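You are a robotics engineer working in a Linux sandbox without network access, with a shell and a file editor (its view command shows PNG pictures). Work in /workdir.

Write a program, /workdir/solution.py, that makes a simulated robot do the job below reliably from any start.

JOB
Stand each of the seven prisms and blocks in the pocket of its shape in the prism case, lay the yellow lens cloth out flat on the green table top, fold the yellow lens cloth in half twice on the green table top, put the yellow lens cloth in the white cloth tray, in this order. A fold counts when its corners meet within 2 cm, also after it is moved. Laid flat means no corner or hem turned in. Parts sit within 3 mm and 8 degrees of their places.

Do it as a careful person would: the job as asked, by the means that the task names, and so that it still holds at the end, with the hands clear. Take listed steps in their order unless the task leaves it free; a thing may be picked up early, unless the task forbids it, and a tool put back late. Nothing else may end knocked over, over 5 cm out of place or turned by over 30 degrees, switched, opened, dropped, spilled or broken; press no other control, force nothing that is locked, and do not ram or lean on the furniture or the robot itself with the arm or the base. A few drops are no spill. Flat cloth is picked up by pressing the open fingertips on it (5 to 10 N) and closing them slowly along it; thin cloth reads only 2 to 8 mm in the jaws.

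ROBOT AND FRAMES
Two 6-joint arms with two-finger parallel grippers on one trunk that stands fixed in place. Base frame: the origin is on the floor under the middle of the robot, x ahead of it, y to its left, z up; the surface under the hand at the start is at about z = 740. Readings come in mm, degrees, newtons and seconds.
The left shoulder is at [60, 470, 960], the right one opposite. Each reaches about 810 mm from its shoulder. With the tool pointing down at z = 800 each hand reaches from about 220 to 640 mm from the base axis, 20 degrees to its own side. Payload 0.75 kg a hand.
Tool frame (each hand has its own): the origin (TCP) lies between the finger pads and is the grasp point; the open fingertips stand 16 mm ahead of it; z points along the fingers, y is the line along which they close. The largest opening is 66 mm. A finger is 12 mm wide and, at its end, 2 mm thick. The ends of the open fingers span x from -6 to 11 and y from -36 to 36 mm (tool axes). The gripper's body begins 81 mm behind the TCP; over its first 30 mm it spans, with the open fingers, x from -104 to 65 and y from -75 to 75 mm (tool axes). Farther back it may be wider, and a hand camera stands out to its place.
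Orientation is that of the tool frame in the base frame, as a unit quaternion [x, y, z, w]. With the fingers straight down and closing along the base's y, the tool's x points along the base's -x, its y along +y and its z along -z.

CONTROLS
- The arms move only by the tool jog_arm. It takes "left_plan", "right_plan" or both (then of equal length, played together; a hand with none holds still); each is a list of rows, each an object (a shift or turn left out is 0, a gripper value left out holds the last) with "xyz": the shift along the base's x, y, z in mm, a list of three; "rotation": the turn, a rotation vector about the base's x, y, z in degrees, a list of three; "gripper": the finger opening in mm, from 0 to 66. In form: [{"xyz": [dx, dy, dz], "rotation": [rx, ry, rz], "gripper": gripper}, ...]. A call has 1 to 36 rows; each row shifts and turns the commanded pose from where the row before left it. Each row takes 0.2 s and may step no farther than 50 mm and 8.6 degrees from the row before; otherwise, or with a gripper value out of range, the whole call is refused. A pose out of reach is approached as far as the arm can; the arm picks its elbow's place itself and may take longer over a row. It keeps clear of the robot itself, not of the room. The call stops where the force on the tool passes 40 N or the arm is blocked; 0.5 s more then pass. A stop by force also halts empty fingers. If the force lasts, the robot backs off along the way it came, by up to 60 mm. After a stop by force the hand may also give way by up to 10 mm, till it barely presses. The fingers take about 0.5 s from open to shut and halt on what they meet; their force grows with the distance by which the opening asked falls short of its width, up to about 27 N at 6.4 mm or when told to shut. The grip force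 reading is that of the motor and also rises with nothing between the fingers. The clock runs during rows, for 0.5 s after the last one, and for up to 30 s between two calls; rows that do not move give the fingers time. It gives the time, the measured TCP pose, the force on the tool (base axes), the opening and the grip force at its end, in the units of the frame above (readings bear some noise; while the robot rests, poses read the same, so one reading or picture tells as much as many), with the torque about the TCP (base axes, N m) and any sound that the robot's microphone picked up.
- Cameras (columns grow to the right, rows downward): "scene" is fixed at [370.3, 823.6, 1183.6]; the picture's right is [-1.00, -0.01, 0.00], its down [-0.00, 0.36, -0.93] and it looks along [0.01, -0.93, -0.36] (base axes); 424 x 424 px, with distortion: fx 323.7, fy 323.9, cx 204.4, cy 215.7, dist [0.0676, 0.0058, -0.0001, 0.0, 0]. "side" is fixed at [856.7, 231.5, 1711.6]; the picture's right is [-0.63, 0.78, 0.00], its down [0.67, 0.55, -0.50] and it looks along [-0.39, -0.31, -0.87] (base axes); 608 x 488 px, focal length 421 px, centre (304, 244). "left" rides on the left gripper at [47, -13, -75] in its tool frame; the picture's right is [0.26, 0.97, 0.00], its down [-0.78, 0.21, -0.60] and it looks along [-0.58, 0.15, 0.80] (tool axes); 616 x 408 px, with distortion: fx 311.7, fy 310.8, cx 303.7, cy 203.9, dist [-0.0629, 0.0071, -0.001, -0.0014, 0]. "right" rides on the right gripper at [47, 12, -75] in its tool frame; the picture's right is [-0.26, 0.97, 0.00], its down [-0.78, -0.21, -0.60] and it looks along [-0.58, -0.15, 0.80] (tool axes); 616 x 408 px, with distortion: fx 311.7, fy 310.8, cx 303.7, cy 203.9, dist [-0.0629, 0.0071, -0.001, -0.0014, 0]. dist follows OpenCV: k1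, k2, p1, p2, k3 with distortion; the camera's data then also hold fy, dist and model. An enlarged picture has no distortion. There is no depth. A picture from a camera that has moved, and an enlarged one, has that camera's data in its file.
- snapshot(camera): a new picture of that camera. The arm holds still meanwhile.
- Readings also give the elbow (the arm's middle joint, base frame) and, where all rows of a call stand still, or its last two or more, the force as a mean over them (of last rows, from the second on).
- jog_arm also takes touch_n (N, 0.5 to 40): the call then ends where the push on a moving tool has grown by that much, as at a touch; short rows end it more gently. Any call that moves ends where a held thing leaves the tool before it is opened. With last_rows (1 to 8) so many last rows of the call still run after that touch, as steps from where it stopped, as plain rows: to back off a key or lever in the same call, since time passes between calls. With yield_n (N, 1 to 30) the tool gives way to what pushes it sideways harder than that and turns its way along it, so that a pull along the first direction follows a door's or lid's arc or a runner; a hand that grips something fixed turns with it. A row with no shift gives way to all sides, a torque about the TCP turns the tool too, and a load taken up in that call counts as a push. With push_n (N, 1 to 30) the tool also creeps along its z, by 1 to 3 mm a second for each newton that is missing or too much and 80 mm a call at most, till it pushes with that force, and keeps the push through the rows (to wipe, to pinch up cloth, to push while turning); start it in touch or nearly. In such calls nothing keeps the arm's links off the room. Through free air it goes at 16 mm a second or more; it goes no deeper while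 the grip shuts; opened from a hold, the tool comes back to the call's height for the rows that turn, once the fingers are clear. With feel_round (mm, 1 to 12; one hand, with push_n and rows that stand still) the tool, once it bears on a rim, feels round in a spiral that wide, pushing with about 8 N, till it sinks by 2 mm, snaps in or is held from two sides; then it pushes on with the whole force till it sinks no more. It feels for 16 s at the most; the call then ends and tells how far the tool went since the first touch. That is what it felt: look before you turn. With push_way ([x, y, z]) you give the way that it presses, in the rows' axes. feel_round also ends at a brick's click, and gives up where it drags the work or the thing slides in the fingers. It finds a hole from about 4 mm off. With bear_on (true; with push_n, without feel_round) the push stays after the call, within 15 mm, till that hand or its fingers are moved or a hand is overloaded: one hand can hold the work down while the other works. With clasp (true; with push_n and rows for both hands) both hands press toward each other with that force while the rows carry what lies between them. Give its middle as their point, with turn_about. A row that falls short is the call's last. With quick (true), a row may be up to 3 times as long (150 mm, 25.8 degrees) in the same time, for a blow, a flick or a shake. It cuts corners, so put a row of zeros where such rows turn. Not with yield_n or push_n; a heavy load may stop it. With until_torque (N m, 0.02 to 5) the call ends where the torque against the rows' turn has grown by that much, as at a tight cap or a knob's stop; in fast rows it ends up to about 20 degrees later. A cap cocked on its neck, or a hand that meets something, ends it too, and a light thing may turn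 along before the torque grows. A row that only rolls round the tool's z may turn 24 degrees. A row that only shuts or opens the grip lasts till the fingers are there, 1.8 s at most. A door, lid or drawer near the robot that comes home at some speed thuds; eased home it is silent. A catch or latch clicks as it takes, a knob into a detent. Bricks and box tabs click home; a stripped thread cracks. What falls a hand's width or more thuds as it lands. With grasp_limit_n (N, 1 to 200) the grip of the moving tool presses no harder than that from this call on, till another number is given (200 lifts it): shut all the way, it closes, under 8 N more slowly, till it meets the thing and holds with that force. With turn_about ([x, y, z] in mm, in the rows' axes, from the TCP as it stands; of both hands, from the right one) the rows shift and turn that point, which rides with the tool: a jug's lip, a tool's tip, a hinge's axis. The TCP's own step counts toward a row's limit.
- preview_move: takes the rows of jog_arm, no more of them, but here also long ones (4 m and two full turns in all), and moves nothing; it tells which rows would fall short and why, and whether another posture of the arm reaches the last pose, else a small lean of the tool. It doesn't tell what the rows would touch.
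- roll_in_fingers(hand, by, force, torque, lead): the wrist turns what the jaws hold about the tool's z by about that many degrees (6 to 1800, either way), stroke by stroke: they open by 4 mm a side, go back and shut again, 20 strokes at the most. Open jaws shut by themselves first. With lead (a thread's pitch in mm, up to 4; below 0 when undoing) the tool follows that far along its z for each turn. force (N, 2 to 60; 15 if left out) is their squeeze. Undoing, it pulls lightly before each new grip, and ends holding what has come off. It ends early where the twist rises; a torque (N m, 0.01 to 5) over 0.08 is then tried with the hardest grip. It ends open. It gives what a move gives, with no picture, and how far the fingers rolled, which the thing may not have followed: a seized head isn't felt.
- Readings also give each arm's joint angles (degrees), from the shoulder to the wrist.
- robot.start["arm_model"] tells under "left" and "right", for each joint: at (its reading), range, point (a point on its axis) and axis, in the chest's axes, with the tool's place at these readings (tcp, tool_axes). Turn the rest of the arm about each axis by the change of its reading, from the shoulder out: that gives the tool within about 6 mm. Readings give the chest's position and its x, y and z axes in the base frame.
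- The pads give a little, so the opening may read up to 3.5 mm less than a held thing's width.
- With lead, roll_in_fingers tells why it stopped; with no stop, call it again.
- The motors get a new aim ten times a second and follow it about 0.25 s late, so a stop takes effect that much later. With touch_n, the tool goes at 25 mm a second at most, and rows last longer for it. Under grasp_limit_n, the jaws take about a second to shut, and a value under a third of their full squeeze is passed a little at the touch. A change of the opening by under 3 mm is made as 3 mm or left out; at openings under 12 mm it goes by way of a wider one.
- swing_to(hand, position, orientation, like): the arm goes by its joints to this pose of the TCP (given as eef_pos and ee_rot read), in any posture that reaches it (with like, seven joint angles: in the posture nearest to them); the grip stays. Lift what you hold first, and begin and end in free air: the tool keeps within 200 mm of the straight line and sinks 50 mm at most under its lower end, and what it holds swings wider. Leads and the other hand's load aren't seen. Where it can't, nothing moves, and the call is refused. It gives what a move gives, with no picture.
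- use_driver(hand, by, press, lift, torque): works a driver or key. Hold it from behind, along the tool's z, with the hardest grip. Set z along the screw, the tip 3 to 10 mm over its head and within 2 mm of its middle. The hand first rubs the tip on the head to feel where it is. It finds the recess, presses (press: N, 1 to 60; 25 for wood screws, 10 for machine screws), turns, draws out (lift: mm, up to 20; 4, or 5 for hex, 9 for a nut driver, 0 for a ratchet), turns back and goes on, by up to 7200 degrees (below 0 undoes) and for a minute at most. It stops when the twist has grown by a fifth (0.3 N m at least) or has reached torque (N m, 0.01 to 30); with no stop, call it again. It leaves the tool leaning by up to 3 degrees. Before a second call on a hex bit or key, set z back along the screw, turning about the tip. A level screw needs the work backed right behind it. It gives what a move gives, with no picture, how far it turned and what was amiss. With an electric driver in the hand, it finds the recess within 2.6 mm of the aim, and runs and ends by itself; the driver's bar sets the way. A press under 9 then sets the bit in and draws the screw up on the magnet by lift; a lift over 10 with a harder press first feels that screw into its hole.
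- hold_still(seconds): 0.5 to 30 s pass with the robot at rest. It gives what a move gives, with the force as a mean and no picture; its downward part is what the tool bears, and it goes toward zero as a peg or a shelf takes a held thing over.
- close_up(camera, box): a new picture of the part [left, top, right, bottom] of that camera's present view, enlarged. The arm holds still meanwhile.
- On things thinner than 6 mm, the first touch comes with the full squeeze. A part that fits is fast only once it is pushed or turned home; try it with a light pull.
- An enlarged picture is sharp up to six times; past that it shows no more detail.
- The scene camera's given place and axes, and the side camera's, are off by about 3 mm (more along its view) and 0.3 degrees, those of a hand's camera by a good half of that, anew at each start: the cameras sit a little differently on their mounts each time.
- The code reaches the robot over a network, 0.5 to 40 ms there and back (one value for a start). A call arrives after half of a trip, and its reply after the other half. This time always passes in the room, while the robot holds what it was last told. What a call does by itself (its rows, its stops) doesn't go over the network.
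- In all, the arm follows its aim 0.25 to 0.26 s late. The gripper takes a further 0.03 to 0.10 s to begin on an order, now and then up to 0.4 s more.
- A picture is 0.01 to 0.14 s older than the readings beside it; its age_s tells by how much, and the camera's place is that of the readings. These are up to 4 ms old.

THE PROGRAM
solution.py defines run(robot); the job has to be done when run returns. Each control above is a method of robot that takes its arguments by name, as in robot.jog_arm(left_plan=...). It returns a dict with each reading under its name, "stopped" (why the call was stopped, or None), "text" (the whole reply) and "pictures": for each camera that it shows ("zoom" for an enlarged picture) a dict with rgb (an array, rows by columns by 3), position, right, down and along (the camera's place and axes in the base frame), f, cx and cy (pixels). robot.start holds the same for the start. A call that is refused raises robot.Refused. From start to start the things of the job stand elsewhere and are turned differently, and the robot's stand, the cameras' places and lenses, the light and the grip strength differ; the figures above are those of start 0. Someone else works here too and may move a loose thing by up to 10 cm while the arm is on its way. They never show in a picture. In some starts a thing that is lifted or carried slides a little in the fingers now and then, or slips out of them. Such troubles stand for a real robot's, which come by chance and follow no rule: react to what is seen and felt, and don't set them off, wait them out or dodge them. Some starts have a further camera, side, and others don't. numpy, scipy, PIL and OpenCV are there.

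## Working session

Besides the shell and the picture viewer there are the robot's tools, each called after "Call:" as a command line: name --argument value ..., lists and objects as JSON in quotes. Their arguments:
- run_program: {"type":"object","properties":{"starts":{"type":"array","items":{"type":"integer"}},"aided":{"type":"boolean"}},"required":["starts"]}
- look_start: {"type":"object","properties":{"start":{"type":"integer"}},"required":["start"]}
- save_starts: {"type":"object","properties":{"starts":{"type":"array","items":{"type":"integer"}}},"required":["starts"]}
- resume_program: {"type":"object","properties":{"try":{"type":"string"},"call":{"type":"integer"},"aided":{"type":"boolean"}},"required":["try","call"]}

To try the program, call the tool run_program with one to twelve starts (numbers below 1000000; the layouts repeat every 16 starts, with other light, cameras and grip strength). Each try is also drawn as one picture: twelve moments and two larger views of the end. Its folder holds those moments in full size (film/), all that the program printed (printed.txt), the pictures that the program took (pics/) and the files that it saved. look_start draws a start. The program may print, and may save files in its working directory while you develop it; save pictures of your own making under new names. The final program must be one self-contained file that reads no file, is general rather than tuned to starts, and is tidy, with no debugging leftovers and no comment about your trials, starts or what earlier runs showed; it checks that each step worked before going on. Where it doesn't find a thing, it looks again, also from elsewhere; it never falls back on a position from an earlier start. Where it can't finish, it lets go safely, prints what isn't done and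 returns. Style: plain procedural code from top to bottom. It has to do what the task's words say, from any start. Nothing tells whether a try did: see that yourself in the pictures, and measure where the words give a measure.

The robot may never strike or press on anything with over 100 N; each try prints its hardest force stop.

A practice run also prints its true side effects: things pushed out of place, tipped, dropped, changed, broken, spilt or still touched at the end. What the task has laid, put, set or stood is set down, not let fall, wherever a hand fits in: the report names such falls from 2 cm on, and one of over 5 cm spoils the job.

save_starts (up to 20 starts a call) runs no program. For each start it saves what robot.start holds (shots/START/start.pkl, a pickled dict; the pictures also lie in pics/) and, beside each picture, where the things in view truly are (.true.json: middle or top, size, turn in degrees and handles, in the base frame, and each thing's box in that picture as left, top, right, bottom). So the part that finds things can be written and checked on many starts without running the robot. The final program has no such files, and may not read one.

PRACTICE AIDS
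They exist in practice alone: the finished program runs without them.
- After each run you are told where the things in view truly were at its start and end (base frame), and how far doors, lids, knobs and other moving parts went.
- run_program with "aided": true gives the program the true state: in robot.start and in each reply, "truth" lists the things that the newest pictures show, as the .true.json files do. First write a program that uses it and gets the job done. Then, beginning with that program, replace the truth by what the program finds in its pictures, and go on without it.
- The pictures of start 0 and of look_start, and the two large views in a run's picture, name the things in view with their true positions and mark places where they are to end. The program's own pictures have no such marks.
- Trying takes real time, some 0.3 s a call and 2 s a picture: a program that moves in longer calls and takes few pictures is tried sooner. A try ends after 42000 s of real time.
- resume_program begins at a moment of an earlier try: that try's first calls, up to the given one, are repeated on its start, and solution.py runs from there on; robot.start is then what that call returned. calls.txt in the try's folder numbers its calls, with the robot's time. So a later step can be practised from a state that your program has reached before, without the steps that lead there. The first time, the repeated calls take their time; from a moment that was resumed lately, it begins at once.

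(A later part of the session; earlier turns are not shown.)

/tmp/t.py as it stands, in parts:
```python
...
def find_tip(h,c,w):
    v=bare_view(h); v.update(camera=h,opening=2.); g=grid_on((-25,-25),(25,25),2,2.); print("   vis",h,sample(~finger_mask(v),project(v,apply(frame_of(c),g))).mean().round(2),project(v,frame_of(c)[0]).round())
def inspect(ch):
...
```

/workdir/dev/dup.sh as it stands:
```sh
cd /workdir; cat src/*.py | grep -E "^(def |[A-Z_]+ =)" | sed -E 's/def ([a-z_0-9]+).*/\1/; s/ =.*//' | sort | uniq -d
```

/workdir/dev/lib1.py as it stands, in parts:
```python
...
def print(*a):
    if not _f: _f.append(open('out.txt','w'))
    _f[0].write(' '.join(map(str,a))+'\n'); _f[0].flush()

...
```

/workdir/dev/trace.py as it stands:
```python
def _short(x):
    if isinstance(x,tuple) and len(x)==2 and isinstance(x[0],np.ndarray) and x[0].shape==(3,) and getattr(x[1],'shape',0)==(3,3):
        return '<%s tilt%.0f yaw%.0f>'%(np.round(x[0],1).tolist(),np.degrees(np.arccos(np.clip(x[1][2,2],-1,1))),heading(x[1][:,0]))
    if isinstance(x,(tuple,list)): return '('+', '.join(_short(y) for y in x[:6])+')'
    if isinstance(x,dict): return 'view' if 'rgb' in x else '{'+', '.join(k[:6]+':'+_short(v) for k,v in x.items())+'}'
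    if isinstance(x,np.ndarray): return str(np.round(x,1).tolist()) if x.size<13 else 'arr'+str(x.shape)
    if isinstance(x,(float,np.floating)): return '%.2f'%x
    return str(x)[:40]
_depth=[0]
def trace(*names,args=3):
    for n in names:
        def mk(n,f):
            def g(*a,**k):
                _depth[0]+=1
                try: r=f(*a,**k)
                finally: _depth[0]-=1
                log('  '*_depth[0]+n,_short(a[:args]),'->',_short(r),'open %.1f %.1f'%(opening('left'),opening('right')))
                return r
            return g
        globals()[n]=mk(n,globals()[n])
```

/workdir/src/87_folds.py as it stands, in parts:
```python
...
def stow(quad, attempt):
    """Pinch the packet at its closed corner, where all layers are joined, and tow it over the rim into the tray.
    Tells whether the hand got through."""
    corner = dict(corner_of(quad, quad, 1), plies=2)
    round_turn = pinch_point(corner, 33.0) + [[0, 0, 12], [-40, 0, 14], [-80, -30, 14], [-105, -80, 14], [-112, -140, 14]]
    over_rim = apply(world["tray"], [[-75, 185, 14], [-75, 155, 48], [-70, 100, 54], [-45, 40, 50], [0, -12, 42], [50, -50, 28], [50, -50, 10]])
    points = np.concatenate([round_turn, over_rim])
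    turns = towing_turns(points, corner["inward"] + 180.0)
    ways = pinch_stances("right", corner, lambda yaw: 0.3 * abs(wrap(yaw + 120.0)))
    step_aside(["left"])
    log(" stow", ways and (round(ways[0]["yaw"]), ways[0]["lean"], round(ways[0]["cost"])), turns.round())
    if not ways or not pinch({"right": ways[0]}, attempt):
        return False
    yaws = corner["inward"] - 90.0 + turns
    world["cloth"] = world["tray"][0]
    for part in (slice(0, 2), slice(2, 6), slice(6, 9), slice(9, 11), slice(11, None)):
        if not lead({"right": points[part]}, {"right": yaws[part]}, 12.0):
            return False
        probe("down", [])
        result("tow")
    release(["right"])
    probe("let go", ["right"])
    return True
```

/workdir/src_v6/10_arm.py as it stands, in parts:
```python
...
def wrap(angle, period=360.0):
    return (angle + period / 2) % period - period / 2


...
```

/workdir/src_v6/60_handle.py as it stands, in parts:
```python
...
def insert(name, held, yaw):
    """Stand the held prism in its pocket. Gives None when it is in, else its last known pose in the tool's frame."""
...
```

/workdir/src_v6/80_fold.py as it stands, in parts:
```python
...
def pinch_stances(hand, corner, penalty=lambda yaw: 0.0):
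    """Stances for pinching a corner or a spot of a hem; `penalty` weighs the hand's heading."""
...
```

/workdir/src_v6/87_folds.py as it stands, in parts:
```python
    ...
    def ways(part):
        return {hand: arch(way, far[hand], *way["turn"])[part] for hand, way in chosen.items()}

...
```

```bash
cd /workdir; cat src/88_job.py; cat dev/cj.py; cat dev/e81.py; cat dev/full.py; cat dev/mk.sh
```

```text
def see_tray():
    """Find the tray anew, where it was or elsewhere. Tells whether it was found."""
    views = []
    for spot in (world["tray"][0], (420, -250), (420, -500), (420, 30)):
        views += watch(spot)
        found = find_tray(views)
        if found:
            world["tray"] = found
            return True
    return False


def shift_tray(travel):
    """Push the tray along the table and look where it has got to."""
    step_aside(["left"])
    push_tray(travel)
    world["tray"] = shifted(world["tray"], travel)
    see_tray()
    log("tray", world["tray"][0], heading(world["tray"][1][:, 0]))


def restore_tray():
    """Push the tray back to where it stood. Tells whether it stands there."""
    see_tray()
    for _ in range(3):
        travel = world["tray's home"] - world["tray"][0]
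        if abs(travel[1]) > 15.0:
            shift_tray(travel)
    return np.linalg.norm(world["tray's home"] - world["tray"][0]) < 45.0


def clear_place():
    """Push the tray aside and choose a place for the flat cloth. Tells whether the tray was found."""
    views = watch((420, -350)) + watch((420, 30))
    cloth, green, seen = chart(views)
    world.update(tray=find_tray(views), cloth=MAP[cloth].mean(axis=0) if cloth.any() else np.array([580.0, -300.0, TABLE_Z]))
    if world["tray"] is None:
        world["tray"] = np.array([420.0, -400.0, TABLE_Z]), np.eye(3)
        if not see_tray():
            return False
    vacated = region_of(rectangle(world["tray"], TRAY_SIDE + 50.0, TRAY_SIDE + 50.0))
    room = depth_in(ndimage.binary_closing(green | cloth | vacated | ~seen, np.ones((3, 3))))
    on_table = (green | cloth)[150:450, :70].sum(axis=0) > 0.3 * seen[150:450, :70].sum(axis=0)
    world.update({"place": choose_place(room), "edge": MAP[0, :70, 0][~on_table].max(initial=150.0) + 3.0, "tray's home": world["tray"][0]})
    log("edge", world["edge"])
    log("place", world["place"][0], heading(world["place"][1][:, 0]), "tray", world["tray"][0], heading(world["tray"][1][:, 0]))
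    make_room()
    return True


def make_room():
    """Push the tray to the right of the cloth's place, if it does not stand there."""
    border = world["place"][0][1] - CLOTH_SIDE / 2 - 155.0
    for _ in range(3):
        x, excess = world["tray"][0][0], rectangle(world["tray"], TRAY_SIDE, TRAY_SIDE)[:, 1].max() - border
        if excess > 12.0:
            shift_tray(np.array([np.clip(x, 370.0, 420.0) - x, -excess, 0.0]))


def bring(goal, width):
    """Slide the cloth to a point, square to the robot and with its long sides pointing ahead. Gives its quadrangle there,
    or None if it has not got its full depth and this width then."""
    for attempt in range(5):
        outline, quad = see_quadrangle()
        if outline is None:
            return None
        here, (depth, across, _, _) = pose_of(quad), sides_of(quad)
        there, off = (goal, turn(2, -90.0 * (across > 1.3 * depth))), here[0] - goal
        near = -15.0 < off[0] < 22.0 and abs(off[1]) < 24.0 and reach_to("left", quad[0]) < 706.0
        if attempt == 4 or (near and gap(here, there)[1] < 9.0):
            break
        if width == CLOTH_SIDE:
            draw(here, there)
        else:
            spots, halfway = np.outer([1, -1], (-40.0, 90.0) if across > depth else (0.0, 52.0)), blend(here, there, 0.5)
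            if not slide(here, there, spots) and slide(here, halfway, spots):
                slide(halfway, there, spots)
    return quad if measures(quad, outline, CLOTH_SIDE, width) else None


def fold(goal, plies):
    """Fold the cloth in half at a point of the table. Tells whether it has half its depth then."""
    for attempt in range(4):
        quad = bring(goal, CLOTH_SIDE / plies)
        result("brought")
        checkpoint("brought%d" % plies)
        if quad is None:
            return False
        if fold_over([corner_of(quad, quad, k) for k in range(4)], plies, attempt):
            break
        if any(map(has_cloth, HANDS)):
            return False
    outline, quad = see_quadrangle()
    return outline is not None and measures(quad, outline, CLOTH_SIDE / 2, CLOTH_SIDE / plies)


def make_strip():
    if not spread_cloth():
        return "laying the cloth flat"
    result("flat")
    checkpoint("flat")
    return first_fold()


def first_fold():
    done = fold(world["place"][0], 1)
    result("fold1")
    checkpoint("strip")
    return None if done else "the first fold"


def make_packet():
    done = fold(np.array([395.0, min(world["place"][0][1] + 70.0, -60.0), TABLE_Z]), 2)
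    result("fold2")
    checkpoint("packet")
    return None if done else "the second fold"


def stow_packet():
    see_tray()
    make_room()
    for attempt in range(2):
        outline, quad = see_quadrangle()
        if outline is None or not measures(quad, outline, CLOTH_SIDE / 2, CLOTH_SIDE / 2):
            return "the second fold"
        if stow(quad, attempt):
            break
    else:
        return "putting the cloth in the tray"
    outline, quad = see_quadrangle()
    result("stowed")
    checkpoint("stowed")
    measures(quad, outline, CLOTH_SIDE / 2, CLOTH_SIDE / 2)
    return None


def fold_and_stow():
    """One go at the cloth, from whatever state it is in. Gives the step that failed, or None."""
    return make_strip() or make_packet() or stow_packet()
trace('calibrate_arm','pinch','lay_down','push_tray','scrape','swivel','flatten','fold_over','stow',args=0)
def TC(): return np.array(TRUTH['yellow lens cloth']['own_corners'])
def own():
    t=TRUTH.get('yellow lens cloth'); return t and (np.array(t['own_corners']).astype(int).tolist(),t['lies_open'],t['top_z'])
_pw=plan_way
def plan_way(*a):
    r=_pw(*a)
    if r is None: log('NO PLAN')
    return r
_sc=see_cloth
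def see_cloth():
    world['tag']='watch'; o=_sc(); world['tag']=None
    if o is not None:
        sides,stray=shape_of(o,four_corners(o,0.)); log('SEE area',area_of(o)/9e4,sides.round(),stray,own())
        if area_of(o)>7e4 and TRUTH:
            q=quadrangle(o,0.); T=TC(); s=''
            for k in range(4):
                j=np.linalg.norm(q[k]-T[:,:2],axis=1).argmin(); c=corner_of(o,q,k)
                s+=' | d%2d z%2d s%2d b%2d'%(np.linalg.norm(q[k]-T[j,:2]),T[j,2]-740,c['short'],c['blunt'])
            log('STATE',TRUTH['yellow lens cloth']['lies_open'],'t%d'%(TRUTH['yellow lens cloth']['top_z']-740),s,sides_of(q).round().astype(int),q.mean(0).round().astype(int),round(heading(pose_of(q)[1][:,0])))
    return o
_insp=inspect
def inspect(ch):
    world['tag']='hover'; r=_insp(ch); world['tag']=None
    log(' inspect',{h[0]:(w['corner']['at'].round().tolist(),r and r[h]['at'].round().tolist(),round(w['yaw']),w['lean'],round(w['cost'])) for h,w in ch.items()}); return r
_pc=press_and_close
def press_and_close(ch):
    T=TC() if TRUTH else np.zeros((4,3)); _pc(ch)
    for h,w in ch.items():
        d=np.linalg.norm(T[:,:2]-w['corner']['at'],axis=1); k=d.argmin(); R=turn(2,-w['corner']['inward']); c=lifted(w['corner']['at'],TABLE_Z)
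        log('PINCH',h[0],w['kind'],int(w['depth']),'off %d lean %d ang %d r %d'%(wrap(w['yaw']+90-w['corner']['inward'],180),w['lean'],w['corner']['angle'],reach_to(h,c)),'k%d d%d z%d'%(k,d[k],T[k,2]-741),'open',opening(h),'touch',(R@(w.get('touch',c)-c))[:2].round(),'pin',(R@(tip(h)-c))[:2].round())
PROBE=[True]
def probe(tag,hands):
    if not PROBE[0]: return
    world['tag']='film:'+tag
    if tag=='tight':
        T=TC(); h=list(hands)[-1]; c=T[np.linalg.norm(T-tip(h),axis=1).argmin()]; look('scene',box_corners(lifted(c,750)+[-15,15,0],[35,35,10])); world['tag']=None; return
    for h in hands: look(h)
    if tag!='look': look('scene',box_corners(lifted(TC().mean(0),770),[130,160,40]))
    world['tag']='film:look' if tag=='look' else None
    if tag!='look': log('  probe',tag,TC().astype(int).tolist(),{h[0]:(tip(h).round().astype(int).tolist(),opening(h)) for h in hands})
def result(tag):
    if not TRUTH: return
    T=TC(); D=np.linalg.norm(T[:,None]-T[None],axis=2); VIEWS[-1]['result']=tag
    log('RES',tag,'max %.0f'%D.max(),['%d/%d: %+.0f %+.0f %+.0f'%(i,j,*(T[i]-T[j])) for i in range(4) for j in range(i) if D[i,j]<80])
def prepare(robot):
    wake_up(robot); locate_case(); swing('right',rest('right'),grip=66.)
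    calibrate_arm('left',['left']); swing('left',rest('left')); calibrate_arm('right',['left','right'])
    for n in OUTLINES:
        if n in TRUTH: world['loose'][n]=(np.array(TRUTH[n]['centre']),np.eye(3))
    clear_place(); checkpoint('cal')
def cloth_job(f=None):
    r=(f or fold_and_stow)(); log('FAILED',r); print(r)
    if r: put_down(world['place'])
    if not r: log('restored',restore_tray())
    result('end')
def run(robot): dev_run(robot,main)
_meas=measures
def measures(quad,outline,depth,length):
    r=_meas(quad,outline,depth,length); T=TC(); D=np.sort(np.linalg.norm(T[:,None]-T[None],axis=2),axis=1)
    worst=D[:,1].max() if length>200 else D.max(); log('   verdict',r,'true %.0f'%worst); return r or worst<40

def rel(tag,targets):
    if not TRUTH: return
    T=TC(); s=''
    for h,t in targets.items():
        s+=' |%s'%h[0]
        for a in range(4):
            d=turn(2,-t['inward'])@(T[a]-lifted(t['at'],741))
            if np.linalg.norm(d)<70: s+=' %d:%+d %+d z%d'%(a,*d.round())
    log('  REL',tag,s)
_sq=see_quadrangle
def see_quadrangle():
    o,q=_sq()
    if o is not None and area_of(o)<6e4:
        T=TC(); world['tag']='film:zoom'
        for c in [T[0]]+([T[2]] if np.linalg.norm(T[0]-T[2])>150 else []):
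            k=np.linalg.norm(q-c[:2],axis=1).argmin()
            for h in HANDS:
                if np.abs(world[h]['q']-rest(h)).max()>5: look(h,box_corners(lifted(q[k],745),[45,45,5]))
        world['tag']=None
    return o,q
_sc2=see_cloth
def see_cloth():
    if 'flat' not in CKPT and _Rob.n>330: raise RuntimeError('slow spreading')
    return _sc2()
def main(robot):
    prepare(robot); cloth_job()
trace('next_transfer','pick','set_down','put_aside','insert','check_seats','stand_prisms',args=1)
def main(robot):
    wake_up(robot); locate_case(); swing('right',rest('right'),grip=66.)
    calibrate_arm('left',['left']); print('prisms',stand_prisms(),world['readings']['clock'])
    swing('left',rest('left')); calibrate_arm('right',['left','right'])
    checkpoint('prisms'); clear_place(); checkpoint('cal'); cloth_job()
#!/bin/bash
cd /workdir; cat src/*.py dev/hooks.py dev/trace.py "$@" > solution.py; python3 -m py_compile solution.py
dev/dup.sh
```

```bash
cd /workdir; cat src/20_move.py; sed -n 1,133p src/30_see.py
```

```text
# ---------------------------------------------------------------- moving the arms

# A joint rests short of its command: its weight sags it, and friction holds it anywhere in a band.
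# An arm's "slack" tells where in that band each joint is, from -1 to 1.
SAG = np.array([0.0, 0.17, 0.125, 0.5, 0.6, 0.0])
BAND = np.array([0.15, 0.50, 0.48, 0.12, 0.20, 0.15])
BAND_PER_LOAD = np.array([0.0, 0.09, 0.0, 0.0, 0.0, 0.0])


def friction_band(hand, q):
    return BAND + BAND_PER_LOAD * np.abs(gravity_load(hand, q))


def command_for(hand, q, slack):
    return q - SAG * gravity_load(hand, q) + slack * friction_band(hand, q)


def take_readings(reply, commands=None):
    """Note a reply; `commands` holds the last joint command of each hand that was moved."""
    world["readings"] = reply
    for hand in HANDS:
        arm = world[hand]
        q = read_joints(hand, reply)
        if commands and hand in commands:
            command = q if reply["stopped"] else commands[hand]
            slack = (command - command_for(hand, q, 0.0)) / friction_band(hand, q)
            arm["slack"] = np.clip(slack, -1.0, 1.0)
        arm["q"] = q
    return reply


def rows_along(hand, path):
    """The rows that lead the joints through `path`, and the last joint command."""
    arm = world[hand]
    q, slack = arm["q"], arm["slack"]
    command = command_for(hand, q, slack)
    pose, rows = chain(hand, command)[0], []
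    for target in path:
        moving = np.abs(target - q) > 0.03
        slack, q = np.where(moving, np.sign(target - q), slack), np.where(moving, target, q)
        command = command_for(hand, target, slack)
        ahead = chain(hand, command)[0]
        rows.append({"xyz": ahead[0] - pose[0], "rotation": to_rotvec(ahead[1] @ pose[1].T)})
        pose = ahead
    return rows, command


def within_row_limits(rows):
    """Carry what exceeds a row's limits over to the next row."""
    shift, twist, result = np.zeros(3), np.eye(3), []
    for row in rows:
        shift, twist = shift + row["xyz"], to_matrix(row["rotation"]) @ twist
        step = shift * min(1.0, 49.0 / (np.linalg.norm(shift) + 1e-9))
        rotvec = to_rotvec(twist)
        rotvec *= min(1.0, 8.5 / (np.linalg.norm(rotvec) + 1e-9))
        shift, twist = shift - step, twist @ to_matrix(-rotvec)
        result.append(dict(row, xyz=step.tolist(), rotation=rotvec.tolist()))
    return result


def follow(paths, grips=None, **options):
    """Lead one or both hands through joint paths of equal length; `grips` gives openings row by row."""
    count = len(next(iter(paths.values())))
    for first in range(0, count, 36):
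        plans, commands = {}, {}
        for hand, path in paths.items():
            rows, commands[hand] = rows_along(hand, path[first:first + 36])
            for row, grip in zip(rows, (grips or {}).get(hand, [])[first:first + 36]):
                row["gripper"] = float(np.clip(grip, 0.0, 66.0))
            plans[hand + "_plan"] = within_row_limits(rows)
        reply = take_readings(world["robot"].jog_arm(**plans, **options), commands)
        if reply["stopped"]:
            return False
    return True


def pace(tracks, speed):
    """Rows for dense joint tracks of equal length: at most `speed` mm a row, easing in and out."""
    effort = 0.0
    for hand, track in tracks.items():
        poses = [chain(hand, q)[0] for q in track]
        steps = np.array([gap(a, b) for a, b in zip(poses, poses[1:])])
        swing = np.abs(np.diff(track, axis=0)).max(axis=1)
        effort = np.maximum(effort, np.max([steps[:, 0] / speed, steps[:, 1] / 7.0, swing / 12.0], axis=0))
    marks = np.r_[0.0, np.cumsum(effort + 1e-9)]
    count = int(np.ceil(marks[-1])) + (2 if marks[-1] > 1.0 else 1 if marks[-1] > 0.3 else 0)
    weights = np.minimum(np.minimum(np.arange(1, count + 1) / 2.0, np.arange(count, 0, -1) / 2.5), 1.0)
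    at = np.cumsum(weights) / weights.sum() * marks[-1]
    return {hand: np.array([np.interp(at, marks, joint) for joint in np.array(track).T]).T
            for hand, track in tracks.items()}


def straight_track(hand, poses, q=None, steps=8):
    """Joints along straight lines through `poses`, from q on; None where the arm cannot follow them."""
    track = [world[hand]["q"] if q is None else q]
    for goal in poses:
        origin = tool_at(hand, track[-1])
        for t in np.arange(1, steps + 1) / steps:
            ahead = joints_for(hand, blend(origin, goal, t), track[-1], margin=0.5)
            if ahead is None or np.abs(ahead - track[-1]).max() > 60.0:
                return None
            track.append(ahead)
    return np.array(track)


def move(goals, speed=30.0, grips=None, **options):
    """Move hands in straight lines through their lists of poses. Tells whether they got through."""
    tracks = {hand: straight_track(hand, poses) for hand, poses in goals.items()}
    if any(track is None for track in tracks.values()):
        return False
    return follow(pace(tracks, speed), {hand: [grip] for hand, grip in (grips or {}).items()}, **options)


def settle(goals, tolerance=1.0, tries=3):
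    """Bring hands to their poses, correcting until they are within `tolerance`."""
    for _ in range(tries):
        off = {hand: [pose] for hand, pose in goals.items()
               if np.max(np.array(gap(tool(hand), pose)) / [1.0, 0.6]) > tolerance}
        if not off or not move(off, speed=15.0):
            break
    return all(gap(tool(hand), pose)[0] < 3.0 * tolerance for hand, pose in goals.items())


def set_grips(grips, rows=1, **options):
    """Open or shut fingers, evenly over some rows, with the arms at rest."""
    plans = {hand + "_plan": [{"gripper": float(np.clip(g, 0.0, 66.0))}
                              for g in np.linspace(opening(hand), grip, rows + 1)[1:]]
             for hand, grip in grips.items()}
    return take_readings(world["robot"].jog_arm(**plans, **options))


# A finger's sections in the tool frame: z, least and greatest x, and its inner and outer y from the pad.
FINGER = np.array([[-75.0, -25, 23, 5, 28], [-51, -36, 27, 4, 28], [-34, -29, 13, 3, 24], [16, -7, 5.5, 0, 2.5]])
# The rest of the hand as boxes (middle and half size): rail, camera, housing and wrist.
BODY = np.array([[[0, 0, -95], [33, 77, 16]], [[42, 0, -89], [23, 25, 11]],
                 [[-75, 0, -118], [40, 27, 22]], [[0, 0, -175], [42, 45, 65]]], float)


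def box_corners(centre, half):
    return np.asarray(centre, float) + np.array(list(itertools.product((-1, 1), repeat=3))) * half


def finger_corners(section, gape, side):
    z, x_low, x_high, y_in, y_out = section
    return np.array([[x, side * (gape / 2 + y), z] for x in (x_low, x_high) for y in (y_in, y_out)])


BODY_CORNERS = np.concatenate([box_corners(*box) for box in BODY])


def lowest_point(pose, gape=66.0, load=()):
    """Height of the lowest point of the hand and of the points `load` (tool frame) that it carries."""
    fingers = [finger_corners(section, gape, side) for section in FINGER for side in (-1, 1)]
    return apply(pose, np.concatenate([BODY_CORNERS, *fingers, np.reshape(load, (-1, 3))]))[:, 2].min()


def clearance(pose, gape, points):
    """Distance from the hand, with the space between its fingers, to the nearest of some points."""
    local = apply(inverse(pose), np.reshape(points, (-1, 3)))
    x, y, z = local.T
    x_low, x_high, _, y_out = (np.interp(z, FINGER[:, 0], column) for column in FINGER[:, 1:].T)
    beyond = [np.c_[np.maximum(x_low - x, x - x_high), np.abs(y) - gape / 2 - y_out, np.abs(z + 30.0) - 46.0]]
    beyond += [np.abs(local - middle) - half for middle, half in BODY]
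    return min(np.linalg.norm(part.clip(0), axis=1).min(initial=np.inf) for part in beyond)


def swing_track(hand, goal, floor, load):
    """Joints from here to the joints `goal`, arched to keep the hand above `floor`; a load is kept at that height."""
    track = np.linspace(world[hand]["q"], goal, 25)
    ends = [lowest_point(tool_at(hand, q), load=load) for q in track[[0, -1]]]
    for k, way in enumerate(track[1:-1], 1):
        least = min(floor, ends[0] + 25.0 * k, ends[1] + 25.0 * (24 - k))
        most = max(floor, ends[0] - 10.0 * k, ends[1] - 10.0 * (24 - k)) if len(load) else np.inf
        for _ in range(6):
            pose = tool_at(hand, way)
            height = lowest_point(pose, load=load)
            lack = np.clip(height, least, most) - height
            if abs(lack) < 1.0:
                break
            way[1] -= np.degrees(lack / max(np.linalg.norm((pose[0] - world[hand]["shoulder"])[:2]), 250.0))
    return track


def swing(hand, goal, floor=TABLE_Z + 70.0, speed=45.0, grip=None, load=()):
    """Take a hand through free air to the joints `goal`. Tells whether it arrived."""
    for _ in range(2):
        follow(pace({hand: swing_track(hand, goal, floor, load)}, speed), None if grip is None else {hand: [grip]})
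        if gap(tool(hand), tool_at(hand, goal))[0] < 15.0 and np.abs(world[hand]["q"] - goal).max() < 25.0:
            return True
    return False


# ---------------------------------------------------------------- pictures

def as_view(picture):
    """A picture free of distortion, with its camera's pose and lens."""
    rgb, focal = np.asarray(picture["rgb"]), float(picture["f"])
    centre = np.array([picture["cx"], picture["cy"]]) - 0.5
    if picture.get("dist") is not None:
        lens = np.array([[focal, 0, centre[0]], [0, picture.get("fy", focal), centre[1]], [0, 0, 1.0]])
        plain = np.array([[focal, 0, centre[0]], [0, focal, centre[1]], [0, 0, 1.0]])
        maps = cv2.initUndistortRectifyMap(lens, np.asarray(picture["dist"], float), None, plain,
                                           rgb.shape[1::-1], cv2.CV_32FC1)
        rgb = cv2.remap(rgb, *maps, cv2.INTER_CUBIC, borderMode=cv2.BORDER_REPLICATE)
    u, _, vt = np.linalg.svd(np.array([picture["right"], picture["down"], picture["along"]], float).T)
    return {"rgb": rgb.astype(np.float32), "focal": focal, "centre": centre,
            "pose": (np.array(picture["position"], float), u @ vt)}


def project(view, points):
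    local = (np.asarray(points, float) - view["pose"][0]) @ view["pose"][1]
    return local[..., :2] / np.maximum(local[..., 2:], 1e-3) * view["focal"] + view["centre"]


def on_plane(view, pixels, z):
    """Where the rays through these pixels meet the height z."""
    flat = (np.asarray(pixels, float) - view["centre"]) / view["focal"]
    rays = np.concatenate([flat, np.ones_like(flat[..., :1])], axis=-1) @ view["pose"][1].T
    return view["pose"][0] + rays * (z - view["pose"][0][2]) / np.minimum(rays[..., 2:], -1e-3)


def inside(view, pixels, border=0.0):
    height, width = view["rgb"].shape[:2]
    return np.all((pixels >= border) & (pixels <= np.array([width, height]) - 1 - border), axis=-1)


def sample(image, pixels):
    """Values of an image at a two-dimensional array of pixels; zero outside."""
    pixels = np.clip(pixels, -1e4, 1e4).astype(np.float32)
    return cv2.remap(image.astype(np.float32, copy=False), pixels[..., 0], pixels[..., 1], cv2.INTER_LINEAR)


def bare_view(camera):
    """What a camera would see now, without taking the picture."""
    view = dict(world["lenses"][camera])
    if camera in HANDS:
        view["pose"] = compose(tool(camera), camera_mount(camera))
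    return view


def look(camera, around=None):
    """Take a picture, enlarged on the points `around` if any are given."""
    whole, box = bare_view(camera), None
    if around is not None:
        size, pixels = np.array(whole["rgb"].shape[1::-1]), project(whole, around)
        low, high = np.clip(pixels.min(axis=0), 0, size), np.clip(pixels.max(axis=0), 0, size)
        half = size * max(((high - low) / size).max(), 1 / 6) / 2
        middle = np.clip((low + high) / 2, half, size - half)
        if half[0] < 0.42 * size[0]:
            box = [int(round(v)) for v in np.r_[middle - half, middle + half]]
    if box is None:
        view = as_view(world["robot"].snapshot(camera=camera)["pictures"][camera])
    else:
        view = as_view(world["robot"].close_up(camera=camera, box=box)["pictures"]["zoom"])
    view["camera"] = camera
    if camera in HANDS:
        view.update(pose=whole["pose"], q=world[camera]["q"].copy(), opening=opening(camera))
    return view


def grid_on(low, high, step, z):
    """Points on a level plane: rows run along y, columns along x."""
    x, y = np.meshgrid(np.arange(low[0], high[0], step), np.arange(low[1], high[1], step))
    return np.stack([x, y, np.full_like(x, z)], axis=-1)


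def edge_normals(view, points, tangents):
    """Pixels of points on edges, and the edges' normals in the picture."""
    pixels = project(view, points)
    along = unit(project(view, points + 0.1 * tangents) - pixels)
    return pixels, np.c_[-along[:, 1], along[:, 0]]


def edge_slopes(view, points, normals, pivot):
    """How far points move along their normals, in pixels, for a shift (mm) and turn (degrees) about `pivot`."""
    position, R = view["pose"]
    local = (points - position) @ R
    depth = local[:, 2:]
    per_mm = np.c_[normals, -(normals * local[:, :2]).sum(axis=1, keepdims=True) / depth] @ R.T * view["focal"] / depth
    return np.c_[per_mm, np.radians(np.cross(points - pivot, per_mm))]


def strongest_step(strength, offsets):
    """For each row of edge strengths: the offset of its peak, to a fraction of a pixel, and the peak's height."""
    peak, height = strength.argmax(axis=1), strength.max(axis=1)
    close = np.abs(offsets - offsets[peak][:, None]) < 1.6
    weight = np.clip(strength - 0.6 * height[:, None], 0, None) * close + 1e-9
    return (weight * offsets).sum(axis=1) / weight.sum(axis=1), height * (peak > 0) * (peak < len(offsets) - 1)


def robust_step(slopes, misses, scale, prior, step=0.0):
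    """Least squares that shrugs off misses well beyond `scale`. Gives the step and its information."""
    step = step + np.zeros(slopes.shape[1])
    for width in (3.0, 2.0, 1.4, 1.0, 1.0):
        weight = 1.0 / (1.0 + ((misses - slopes @ step) / (width * scale)) ** 2) ** 2
        information = slopes.T @ (slopes * weight[:, None]) + prior
        step = np.linalg.solve(information, slopes.T @ (weight * misses))
    return step, information


def nudged(pose, step):
    return pose[0] + step[:3], to_matrix(step[3:]) @ pose[1]


def viewpoint(hand, target, distance, direction, pixel=(300, 150), roll=None):
    """Joints that put `target` at that pixel of the hand's camera, seen as nearly as possible from
    `distance` along `direction`. `roll` asks for a heading of the tool. None if there are none."""
    lens, mount, best = world["lenses"][hand], camera_mount(hand), (np.inf, None)
    ray = mount[1] @ unit(np.r_[(np.array(pixel) - lens["centre"]) / lens["focal"], 1.0])
    away = unit(lifted(target - world[hand]["shoulder"], 0.0))
    for give in (0.0, 0.15, 0.3, 0.5, 0.8, 1.2):
        sight = unit(unit(direction) + give * away)
        base = Rotation.align_vectors([sight], [ray])[0].as_matrix()
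        for spin in range(0, 360, 20):
            R = to_matrix(sight * spin) @ base
            pose = (target - sight * distance * (1 + 0.3 * give) - R @ mount[0], R)
            q = posture_for(hand, pose, margin=3.0)
            if q is None or lowest_point(pose) < TABLE_Z + 75.0 or pose[0][0] < 240.0:
                continue
            cost = 200.0 * give + 0.25 * np.abs(q - world[hand]["q"]).max() + 0.1 * abs(q[3])
            cost += 0.0 if roll is None else abs(wrap(heading(R[:, 1]) - 90.0 - roll))
            best = min(best, (cost, q), key=lambda option: option[0])
    return best[1]
```

```bash
cd /workdir; cat dev/dry.py; cat dev/lay.py; sed -n '/def posture_for/,$p' src/10_arm.py
```

```text
exec(open('/workdir/dev/off.py').read())
def log(*a): print('    ',*a)
def probe(*a): pass
def checkpoint(*a): pass
def result(*a): pass
def follow(paths,grips=None,**o):
    for h,p in paths.items():
        world[h]['q']=np.array(p[-1])
        if grips and h in grips: world['readings'][h+'_opening']=grips[h][-1]
    return True
_st=straight_track
def straight_track(*a,**k):
    r=_st(*a,**k)
    if r is None and len(a)<3: print('   !! no track',a[0],a[1][-1][0].round())
    return r
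class Rob:
    def jog_arm(s,**k):
        for h in HANDS:
            rows=k.get(h+'_plan')
            if rows:
                assert len(rows)<=36; p,R=tool(h)
                for r in rows:
                    json.dumps(r); p=p+r.get('xyz',[0,0,0]); R=to_matrix(r.get('rotation',[0,0,0]))@R
                    assert np.linalg.norm(r.get('rotation',0))<=8.6
                    if 'gripper' in r: world['readings'][h+'_opening']=max(r['gripper'],2.0)
                    q=joints_for(h,(p,R),margin=0)
                    if q is None: print('   !! rub out of reach',h,p); break
                    world[h]['q']=q
def take_readings(r,c=None): return r
def setup(run):
    L=load(run); world['robot']=Rob(); world['readings']={'left_opening':66.,'right_opening':66.}; world.setdefault('edge',230.)
    for h in HANDS: world[h]['q']=rest(h)
    return L
def sq(c,w=290.,d=290.): return rectangle((np.array(c,float),np.eye(3)),d,w)[:,:2]
# lay.py NNN : corner offsets per layer (u outward from the last fold, v outward from the first, z), relative to the bottom corner
import sys,glob,pickle,numpy as np
rows={}
for pre in sys.argv[1:]:
  for r in sorted(glob.glob('/workdir/runs/%s*'%pre)):
    try: L=pickle.load(open(r+'/log.pkl','rb'))
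    except Exception: continue
    R={}
    for v in L['views']:
        if v.get('result'): R[v['result']]=v['truth'].get('yellow lens cloth'); R.setdefault('all',[]).append((v['result'],R[v['result']]))
    if 'fold2' not in R: print(r[-11:],'-'); continue
    br=[t for k,t in R['all'] if k=='brought']
    C=lambda t:np.array(t['own_corners'])
    b1=[C(t) for t in br if t['lies_open']>0.8][-1]; b2=C(br[-1])
    up1=b1[:,0]<b1[:,0].mean(); up2=b2[:,0]<b2[:,0].mean()
    order=[int(np.flatnonzero(m)[0]) if m.any() else 0 for m in (~up1&~up2,up1&~up2,up1&up2,~up1&up2)]
    s=r[-11:]
    d=b2[order[1]]-b2[order[0]]; e=b2[order[2]]-b2[order[3]]
    s+=' strip 2:%+3d%+3d%3d 3:%+3d%+3d%3d'%(d[0],-d[1],d[2],-e[0],-e[1],e[2])
    for k in ('fold2','stowed'):
        if k not in R: continue
        T=C(R[k]); Q=np.array(R[k]['corners'])[:,:2]; a=Q[1]-Q[0]; a=np.degrees(np.arctan2(a[1],a[0])); a=np.radians((a+45)%90-45)
        M=np.array([[np.cos(a),np.sin(a),0],[np.sin(a),-np.cos(a),0],[0,0,1]]); D=(T[order[1:]]-T[order[0]])@M.T
        m=np.linalg.norm(T[:,None]-T[None],axis=2).max(); m2=np.linalg.norm(T[:,None,:2]-T[None,:,:2],axis=2).max()
        s+=' | %s %2d/%2d'%(k[0],m,m2)+''.join('  %+3d%+3d%3d'%tuple(x) for x in D.round())
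        if m<45: rows.setdefault(k,[]).append(D.ravel())
    print(s)
for k,v in rows.items(): print(k,'mean',np.mean(v,0).round().reshape(3,3).tolist(),'sd',np.std(v,0).round().reshape(3,3).tolist())
def posture_for(hand, pose, margin=2.0):
    """Joints for a pose with the wrist bent the usual way and clear of its straight position; else None."""
    q = joints_for(hand, pose, USUAL_WRIST, margin)
    return q if q is not None and q[4] > 14.0 and abs(q[3]) < 110.0 else None


def tool(hand):
    return tool_at(hand, world[hand]["q"])


def opening(hand):
    return world["readings"][hand + "_opening"]


def read_joints(hand, readings):
    """Joint angles, sharpened with the finer readings of the elbow and the tool."""
    q = np.array(readings[hand + "_joint angles"], float)[JOINTS]
    R = Rotation.from_quat(readings[hand + "_ee_rot"]).as_matrix()

    def misfit(x):
        (position, axes), elbow, _ = chain(hand, x)
        twist = axes @ R.T
        return np.r_[(x - q) / 0.04, (position - readings[hand + "_eef_pos"]) / 0.15,
                     (elbow - readings[hand + "_elbow"]) / 0.2, (twist - twist.T)[[2, 0, 1], [1, 2, 0]] / 0.0016]

    r = misfit(q)
    slope = np.array([(misfit(q + 0.01 * e) - r) / 0.01 for e in np.eye(6)]).T
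    return q - np.linalg.lstsq(slope, r, rcond=None)[0]
```

```bash
cd /workdir; python3 - <<'E'
import sys; sys.path.insert(0,'dev'); from ed import F
f=F('src/87_folds.py')
f.rep('''    ways = pinch_stances("right", corner, lambda yaw: 0.3 * abs(wrap(yaw + 120.0)))
''','''    ways = [way for way in pinch_stances("right", corner, lambda yaw: 0.5 * abs(wrap(yaw + 110.0))) if way["q"][5] > 0.0]
''')
f.rep('''    yaws = corner["inward"] - 90.0 + turns
''','''    yaws = np.maximum(corner["inward"] - 90.0 + turns, ways[0]["yaw"])
''')
E
sed -i 's/v.update(camera=h,opening=2.)/v.update(camera=h,opening=opening(h))/' /tmp/t.py; python3 /tmp/t.py 2>&1 | cut -c1-170 | head -120; grep -n "def swing_all" -A22 src/*.py | cut -d- -f3- | head -40
```

```text
097_start32 [ 390. -185.  740.] [ 392. -604.  743.] 6
      fold {'l': (-135, 15, (15, 40), 28), 'r': (135, 30, (30, 30), 21)}
   vis left 0.99 [512.  78.]
   vis right 0.95 [83. 85.]
   vis left 0.99 [512.  78.]
   vis right 0.95 [83. 85.]
       smooth {'left': (-45, 40), 'right': (45, 0)}
   vis left 1.0 [324. 104.]
   vis right 1.0 [295. 160.]
       smooth {'left': (-45, 40), 'right': (45, 0)}
       smooth {'left': (-45, 40), 'right': (45, 0)}
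   vis left 1.0 [324. 104.]
   vis right 1.0 [295. 160.]
       smooth {'left': (-45, 40), 'right': (45, 0)}
True
     NO SLIDE [ 469.5 -190.   740. ] [ 395. -115.  740.] [-40.  90.   0.] {'left': 0, 'right': 20}
slide False
      fold {'l': (-135, 40, (15, 40), 41), 'r': (135, 15, (30, 15), 10)}
   vis right 0.99 [468.  75.]
       lying None
   vis left 0.77 [563.  72.]
   vis right 0.97 [ 83. 115.]
   vis left 0.77 [563.  72.]
   vis right 0.97 [ 83. 115.]
       smooth {'right': (45, 0)}
   vis right 1.0 [295. 160.]
       smooth {'right': (45, 0)}
       smooth {'right': (45, 0)}
   vis right 1.0 [295. 160.]
       smooth {'right': (45, 0)}
True
      stow (-105, 0, 28) [  0.  13.  37.  63.  88. 120. 126. 133. 146. 161. 175. 175.]
   lead True -105.0 -105 0 [ 52.  46.  75.  -1.  59. 159.]
   lead True -15.0 -25 -10 [  5.  14. 138.   7.  37.  26.]
   lead True 11.0 10 0 [-19.  11. 131.  -1.  39. -26.]
   lead True 40.0 40 0 [-25.  30. 102.  -1.  48. -62.]
   lead True 40.0 40 0 [-25.  33. 102.  -1.  46. -62.]
True
40.0 0 [ 446.95 -648.5   803.  ]
097_start35 [420.   0. 740.] [ 360. -422.  743.] -14
      fold {'l': (-150, 15, (30, 15), 11), 'r': (135, 15, (30, 15), 10)}
   vis left 1.0 [491. 106.]
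   vis right 1.0 [110. 100.]
   vis left 1.0 [491. 106.]
   vis right 1.0 [110. 100.]
       smooth {'left': (-45, 15), 'right': (45, 15)}
   vis left 1.0 [315. 143.]
   vis right 1.0 [293. 135.]
       smooth {'left': (-45, 15), 'right': (45, 15)}
       smooth {'left': (-45, 15), 'right': (45, 15)}
   vis left 1.0 [315. 143.]
   vis right 1.0 [293. 135.]
       smooth {'left': (-45, 15), 'right': (45, 15)}
True
slide True
      fold {'l': (-135, 40, (30, 40), 26), 'r': (135, 15, (30, 15), 5)}
   vis right 0.96 [472.  66.]
       lying None
   vis left 0.68 [577.  92.]
   vis right 0.97 [ 83. 107.]
   vis left 0.68 [577.  92.]
   vis right 0.97 [ 83. 107.]
       smooth {'right': (45, 15)}
   vis right 1.0 [293. 135.]
       smooth {'right': (45, 15)}
       smooth {'right': (45, 15)}
   vis right 1.0 [293. 135.]
       smooth {'right': (45, 15)}
True
      stow (-105, -15, 31) [  0.  13.  37.  63.  88. 118. 119. 122. 131. 145. 157. 157.]
   lead True -105.0 -105 -15 [ 52.  46.  77.  10.  43. 155.]
   lead True -17.0 -25 0 [ 41.  24. 117.   2.  38.  69.]
   lead True -4.0 -10 0 [ 19.   8. 134.   2.  37.  32.]
   lead True 22.0 20 0 [ -3.  19. 123.   2.  37. -20.]
   lead True 22.0 20 -10 [ -1.  26. 115.  -2.  47. -15.]
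True
20.0 -10 [ 399.44 -481.38  803.66]
097_start46 [ 420. -110.  740.] [ 346. -532.  743.] -14
      fold {'l': (-135, 15, (30, 30), 17), 'r': (135, 15, (30, 15), 13)}
   vis left 0.99 [515.  96.]
   vis right 1.0 [114. 106.]
   vis left 0.99 [515.  96.]
   vis right 1.0 [114. 106.]
       smooth {'left': (-45, 30), 'right': (45, 0)}
   vis left 1.0 [317. 119.]
   vis right 1.0 [293. 157.]
       smooth {'left': (-45, 30), 'right': (45, 0)}
       smooth {'left': (-45, 30), 'right': (45, 0)}
   vis left 1.0 [317. 119.]
   vis right 1.0 [293. 157.]
       smooth {'left': (-45, 30), 'right': (45, 0)}
True
slide True
      fold {'l': (-135, 15, (30, 30), 5), 'r': (135, 40, (30, 40), 27)}
   vis right 0.99 [454.  51.]
       lying None
   vis left 0.88 [543. 105.]
   vis right 0.72 [40. 86.]
   vis left 0.88 [543. 105.]
   vis right 0.72 [40. 86.]
       smooth {'right': (45, 15)}
   vis right 1.0 [291. 138.]
       smooth {'right': (45, 15)}
       smooth {'right': (45, 15)}
   vis right 1.0 [291. 138.]
       smooth {'right': (45, 15)}
True
      stow (-105, -15, 30) [  0.  13.  37.  63.  88. 122. 122. 124. 132. 145. 157. 157.]
   lead True -105.0 -105 -15 [ 54.  46.  77.   7.  44. 154.]
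   lead True -13.0 -5 -5 [ 26.  18. 130.   3.  36.  29.]
   lead True -3.0 -5 -5 [ -3.   7. 137.  -1.  41.   3.]
   lead True 22.0 25 -5 [-18.  22. 118.  -6.  44. -38.]
   lead True 22.0 25 -5 [-18.  25. 118.  -7.  41. -38.]
True
25.0 -5 [ 384.16 -591.72  803.43]
097_start34 [ 390. -150.  740.] [ 384. -574.  743.] 10
      fold {'l': (-135, 15, (30, 30), 15), 'r': (135, 15, (30, 15), 20)}
   vis left 1.0 [507.  98.]
   vis right 1.0 [111. 109.]
   vis left 1.0 [507.  98.]
src/70_cloth.py:56:def swing_all(goals, floor=TABLE_Z + 70.0, grip=66.0):
    """Take hands through free air to their joints, together."""
    tracks = {hand: swing_track(hand, q, floor, ()) for hand, q in goals.items()}
    follow(pace(tracks, 45.0), {hand: [grip] for hand in goals})
    return all(gap(tool(hand), tool_at(hand, q))[0] < 15.0 or swing(hand, q, floor) for hand, q in goals.items())


def rest(hand):
    return posture_for(hand, (world[hand]["shoulder"] + [280.0, 0.0, 60.0], pointing(0.0, 15.0)))


def step_aside(hands):
    for hand in hands:
        if np.abs(world[hand]["q"] - rest(hand)).max() > 5.0:
            swing(hand, rest(hand))


def reach_to(hand, point):
    return np.linalg.norm(np.asarray(point)[..., :2] - world[hand]["shoulder"][:2], axis=-1)


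def watch(spot):
    """Pictures of a spot of the table from high above, taken by the hands that are near enough."""
```

```bash
cd /workdir; cat > solution.py <<'E'
import time
def run(robot):
    t=time.time(); print("begin",time.strftime("%H:%M:%S"))
    for _ in range(8): robot.snapshot(camera="left")
    print("end",time.strftime("%H:%M:%S"))
E
```

```text
(no output)
```

Call:
run_program --starts '[32]' --aided true

```text
start 32: the program ran to its end; ended at 0 s after 8 calls; force stops 0; side effects: none; picture: runs/105_start32/film.png
truly, at the start (base frame, mm): prism case middle [592.0, 110.0, 749.0], turned -123.0 degrees; triangular prism middle [319.0, 67.0, 759.0], turned 80.0 degrees; half round block middle [307.0, 275.0, 761.0], turned -98.0 degrees; right angle prism middle [370.0, 285.0, 761.0], turned -80.0 degrees; oblong block middle [303.0, 195.0, 761.0], turned -10.0 degrees; round rod lens middle [398.0, 50.0, 753.0], turned 7.0 degrees; splitter cube middle [365.0, 228.0, 761.0], turned -70.0 degrees; trapezoid prism middle [421.0, 179.0, 755.0], turned -93.0 degrees; yellow lens cloth middle [595.0, -417.0, 765.0], its own corners [[605.0, -320.0, 741.0], [604.0, -425.0, 740.0], [601.0, -554.0, 741.0], [546.0, -415.0, 761.0]], 20% lying open; green table top top [635.0, 150.0, 740.0], turned -90.0 degrees; white cloth tray inside top [376.0, -453.0, 743.0], turned -86.0 degrees; black pad middle [335.0, 200.0, 743.0], turned -90.0 degrees; white cloth tray middle [376.0, -453.0, 752.0], turned -86.0 degrees
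truly, at the end (base frame, mm): prism case middle [592.0, 110.0, 749.0], turned -123.0 degrees; triangular prism middle [319.0, 67.0, 759.0], turned 80.0 degrees; half round block middle [307.0, 275.0, 761.0], turned -98.0 degrees; right angle prism middle [370.0, 285.0, 761.0], turned -80.0 degrees; oblong block middle [303.0, 195.0, 761.0], turned -10.0 degrees; round rod lens middle [398.0, 50.0, 753.0], turned 7.0 degrees; splitter cube middle [365.0, 228.0, 761.0], turned -70.0 degrees; trapezoid prism middle [421.0, 179.0, 755.0], turned -93.0 degrees; yellow lens cloth middle [595.0, -417.0, 765.0], its own corners [[605.0, -320.0, 741.0], [604.0, -425.0, 740.0], [601.0, -554.0, 741.0], [546.0, -415.0, 761.0]], 20% lying open; green table top top [635.0, 150.0, 740.0], turned -90.0 degrees; white cloth tray inside top [376.0, -453.0, 743.0], turned -86.0 degrees; black pad middle [335.0, 200.0, 743.0], turned -90.0 degrees; white cloth tray middle [376.0, -453.0, 752.0], turned -86.0 degrees
begin 06:54:16
end 06:54:20
```

Call:
run_program --starts '[33]' --aided true

```text
start 33: the program ran to its end; ended at 0 s after 8 calls; force stops 0; side effects: none; picture: runs/106_start33/film.png
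truly, at the start (base frame, mm): prism case middle [589.0, 359.0, 749.0], turned -54.0 degrees; triangular prism middle [312.0, 317.0, 761.0], turned -65.0 degrees; half round block middle [307.0, 475.0, 761.0], turned -98.0 degrees; right angle prism middle [387.0, 527.0, 761.0], turned 12.0 degrees; oblong block middle [303.0, 395.0, 761.0], turned -10.0 degrees; round rod lens middle [398.0, 250.0, 755.0], turned 97.0 degrees; splitter cube middle [365.0, 428.0, 761.0], turned -70.0 degrees; trapezoid prism middle [383.0, 337.0, 761.0], turned 130.0 degrees; yellow lens cloth middle [562.0, -253.0, 755.0], its own corners [[566.0, -176.0, 741.0], [595.0, -231.0, 742.0], [619.0, -382.0, 741.0], [512.0, -257.0, 745.0]], 23% lying open; green table top top [635.0, 350.0, 740.0], turned -90.0 degrees; white cloth tray inside top [383.0, -244.0, 743.0], turned -106.0 degrees; white cloth tray middle [383.0, -244.0, 752.0], turned -106.0 degrees; black pad middle [335.0, 400.0, 743.0], turned -90.0 degrees
truly, at the end (base frame, mm): prism case middle [589.0, 359.0, 749.0], turned -54.0 degrees; triangular prism middle [312.0, 317.0, 761.0], turned -65.0 degrees; half round block middle [307.0, 475.0, 761.0], turned -98.0 degrees; right angle prism middle [387.0, 527.0, 761.0], turned 12.0 degrees; oblong block middle [303.0, 395.0, 761.0], turned -10.0 degrees; round rod lens middle [398.0, 250.0, 755.0], turned 97.0 degrees; splitter cube middle [365.0, 428.0, 761.0], turned -70.0 degrees; trapezoid prism middle [383.0, 337.0, 761.0], turned 130.0 degrees; yellow lens cloth middle [562.0, -253.0, 755.0], its own corners [[566.0, -176.0, 741.0], [595.0, -231.0, 742.0], [619.0, -382.0, 741.0], [512.0, -257.0, 745.0]], 23% lying open; green table top top [635.0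, 350.0, 740.0], turned -90.0 degrees; white cloth tray inside top [383.0, -244.0, 743.0], turned -106.0 degrees; white cloth tray middle [383.0, -244.0, 752.0], turned -106.0 degrees; black pad middle [335.0, 400.0, 743.0], turned -90.0 degrees
begin 06:54:39
end 06:54:43
```

```bash
cd /workdir; dev/mk.sh dev/cj.py dev/e81.py; for r in runs/104_*; do echo $r $(grep -a "CKPT\|checkpoint" $r/out.txt | cut -c1-50 | tr '\n' ' '); done | cut -c1-330 | head -12
```

```text
runs/104_start32
runs/104_start33
runs/104_start34
runs/104_start35
runs/104_start36
runs/104_start37
runs/104_start38
runs/104_start39 if 'flat' not in CKPT and _Rob.n>330: raise Ru
runs/104_start40
runs/104_start41
runs/104_start46
runs/104_start47
```

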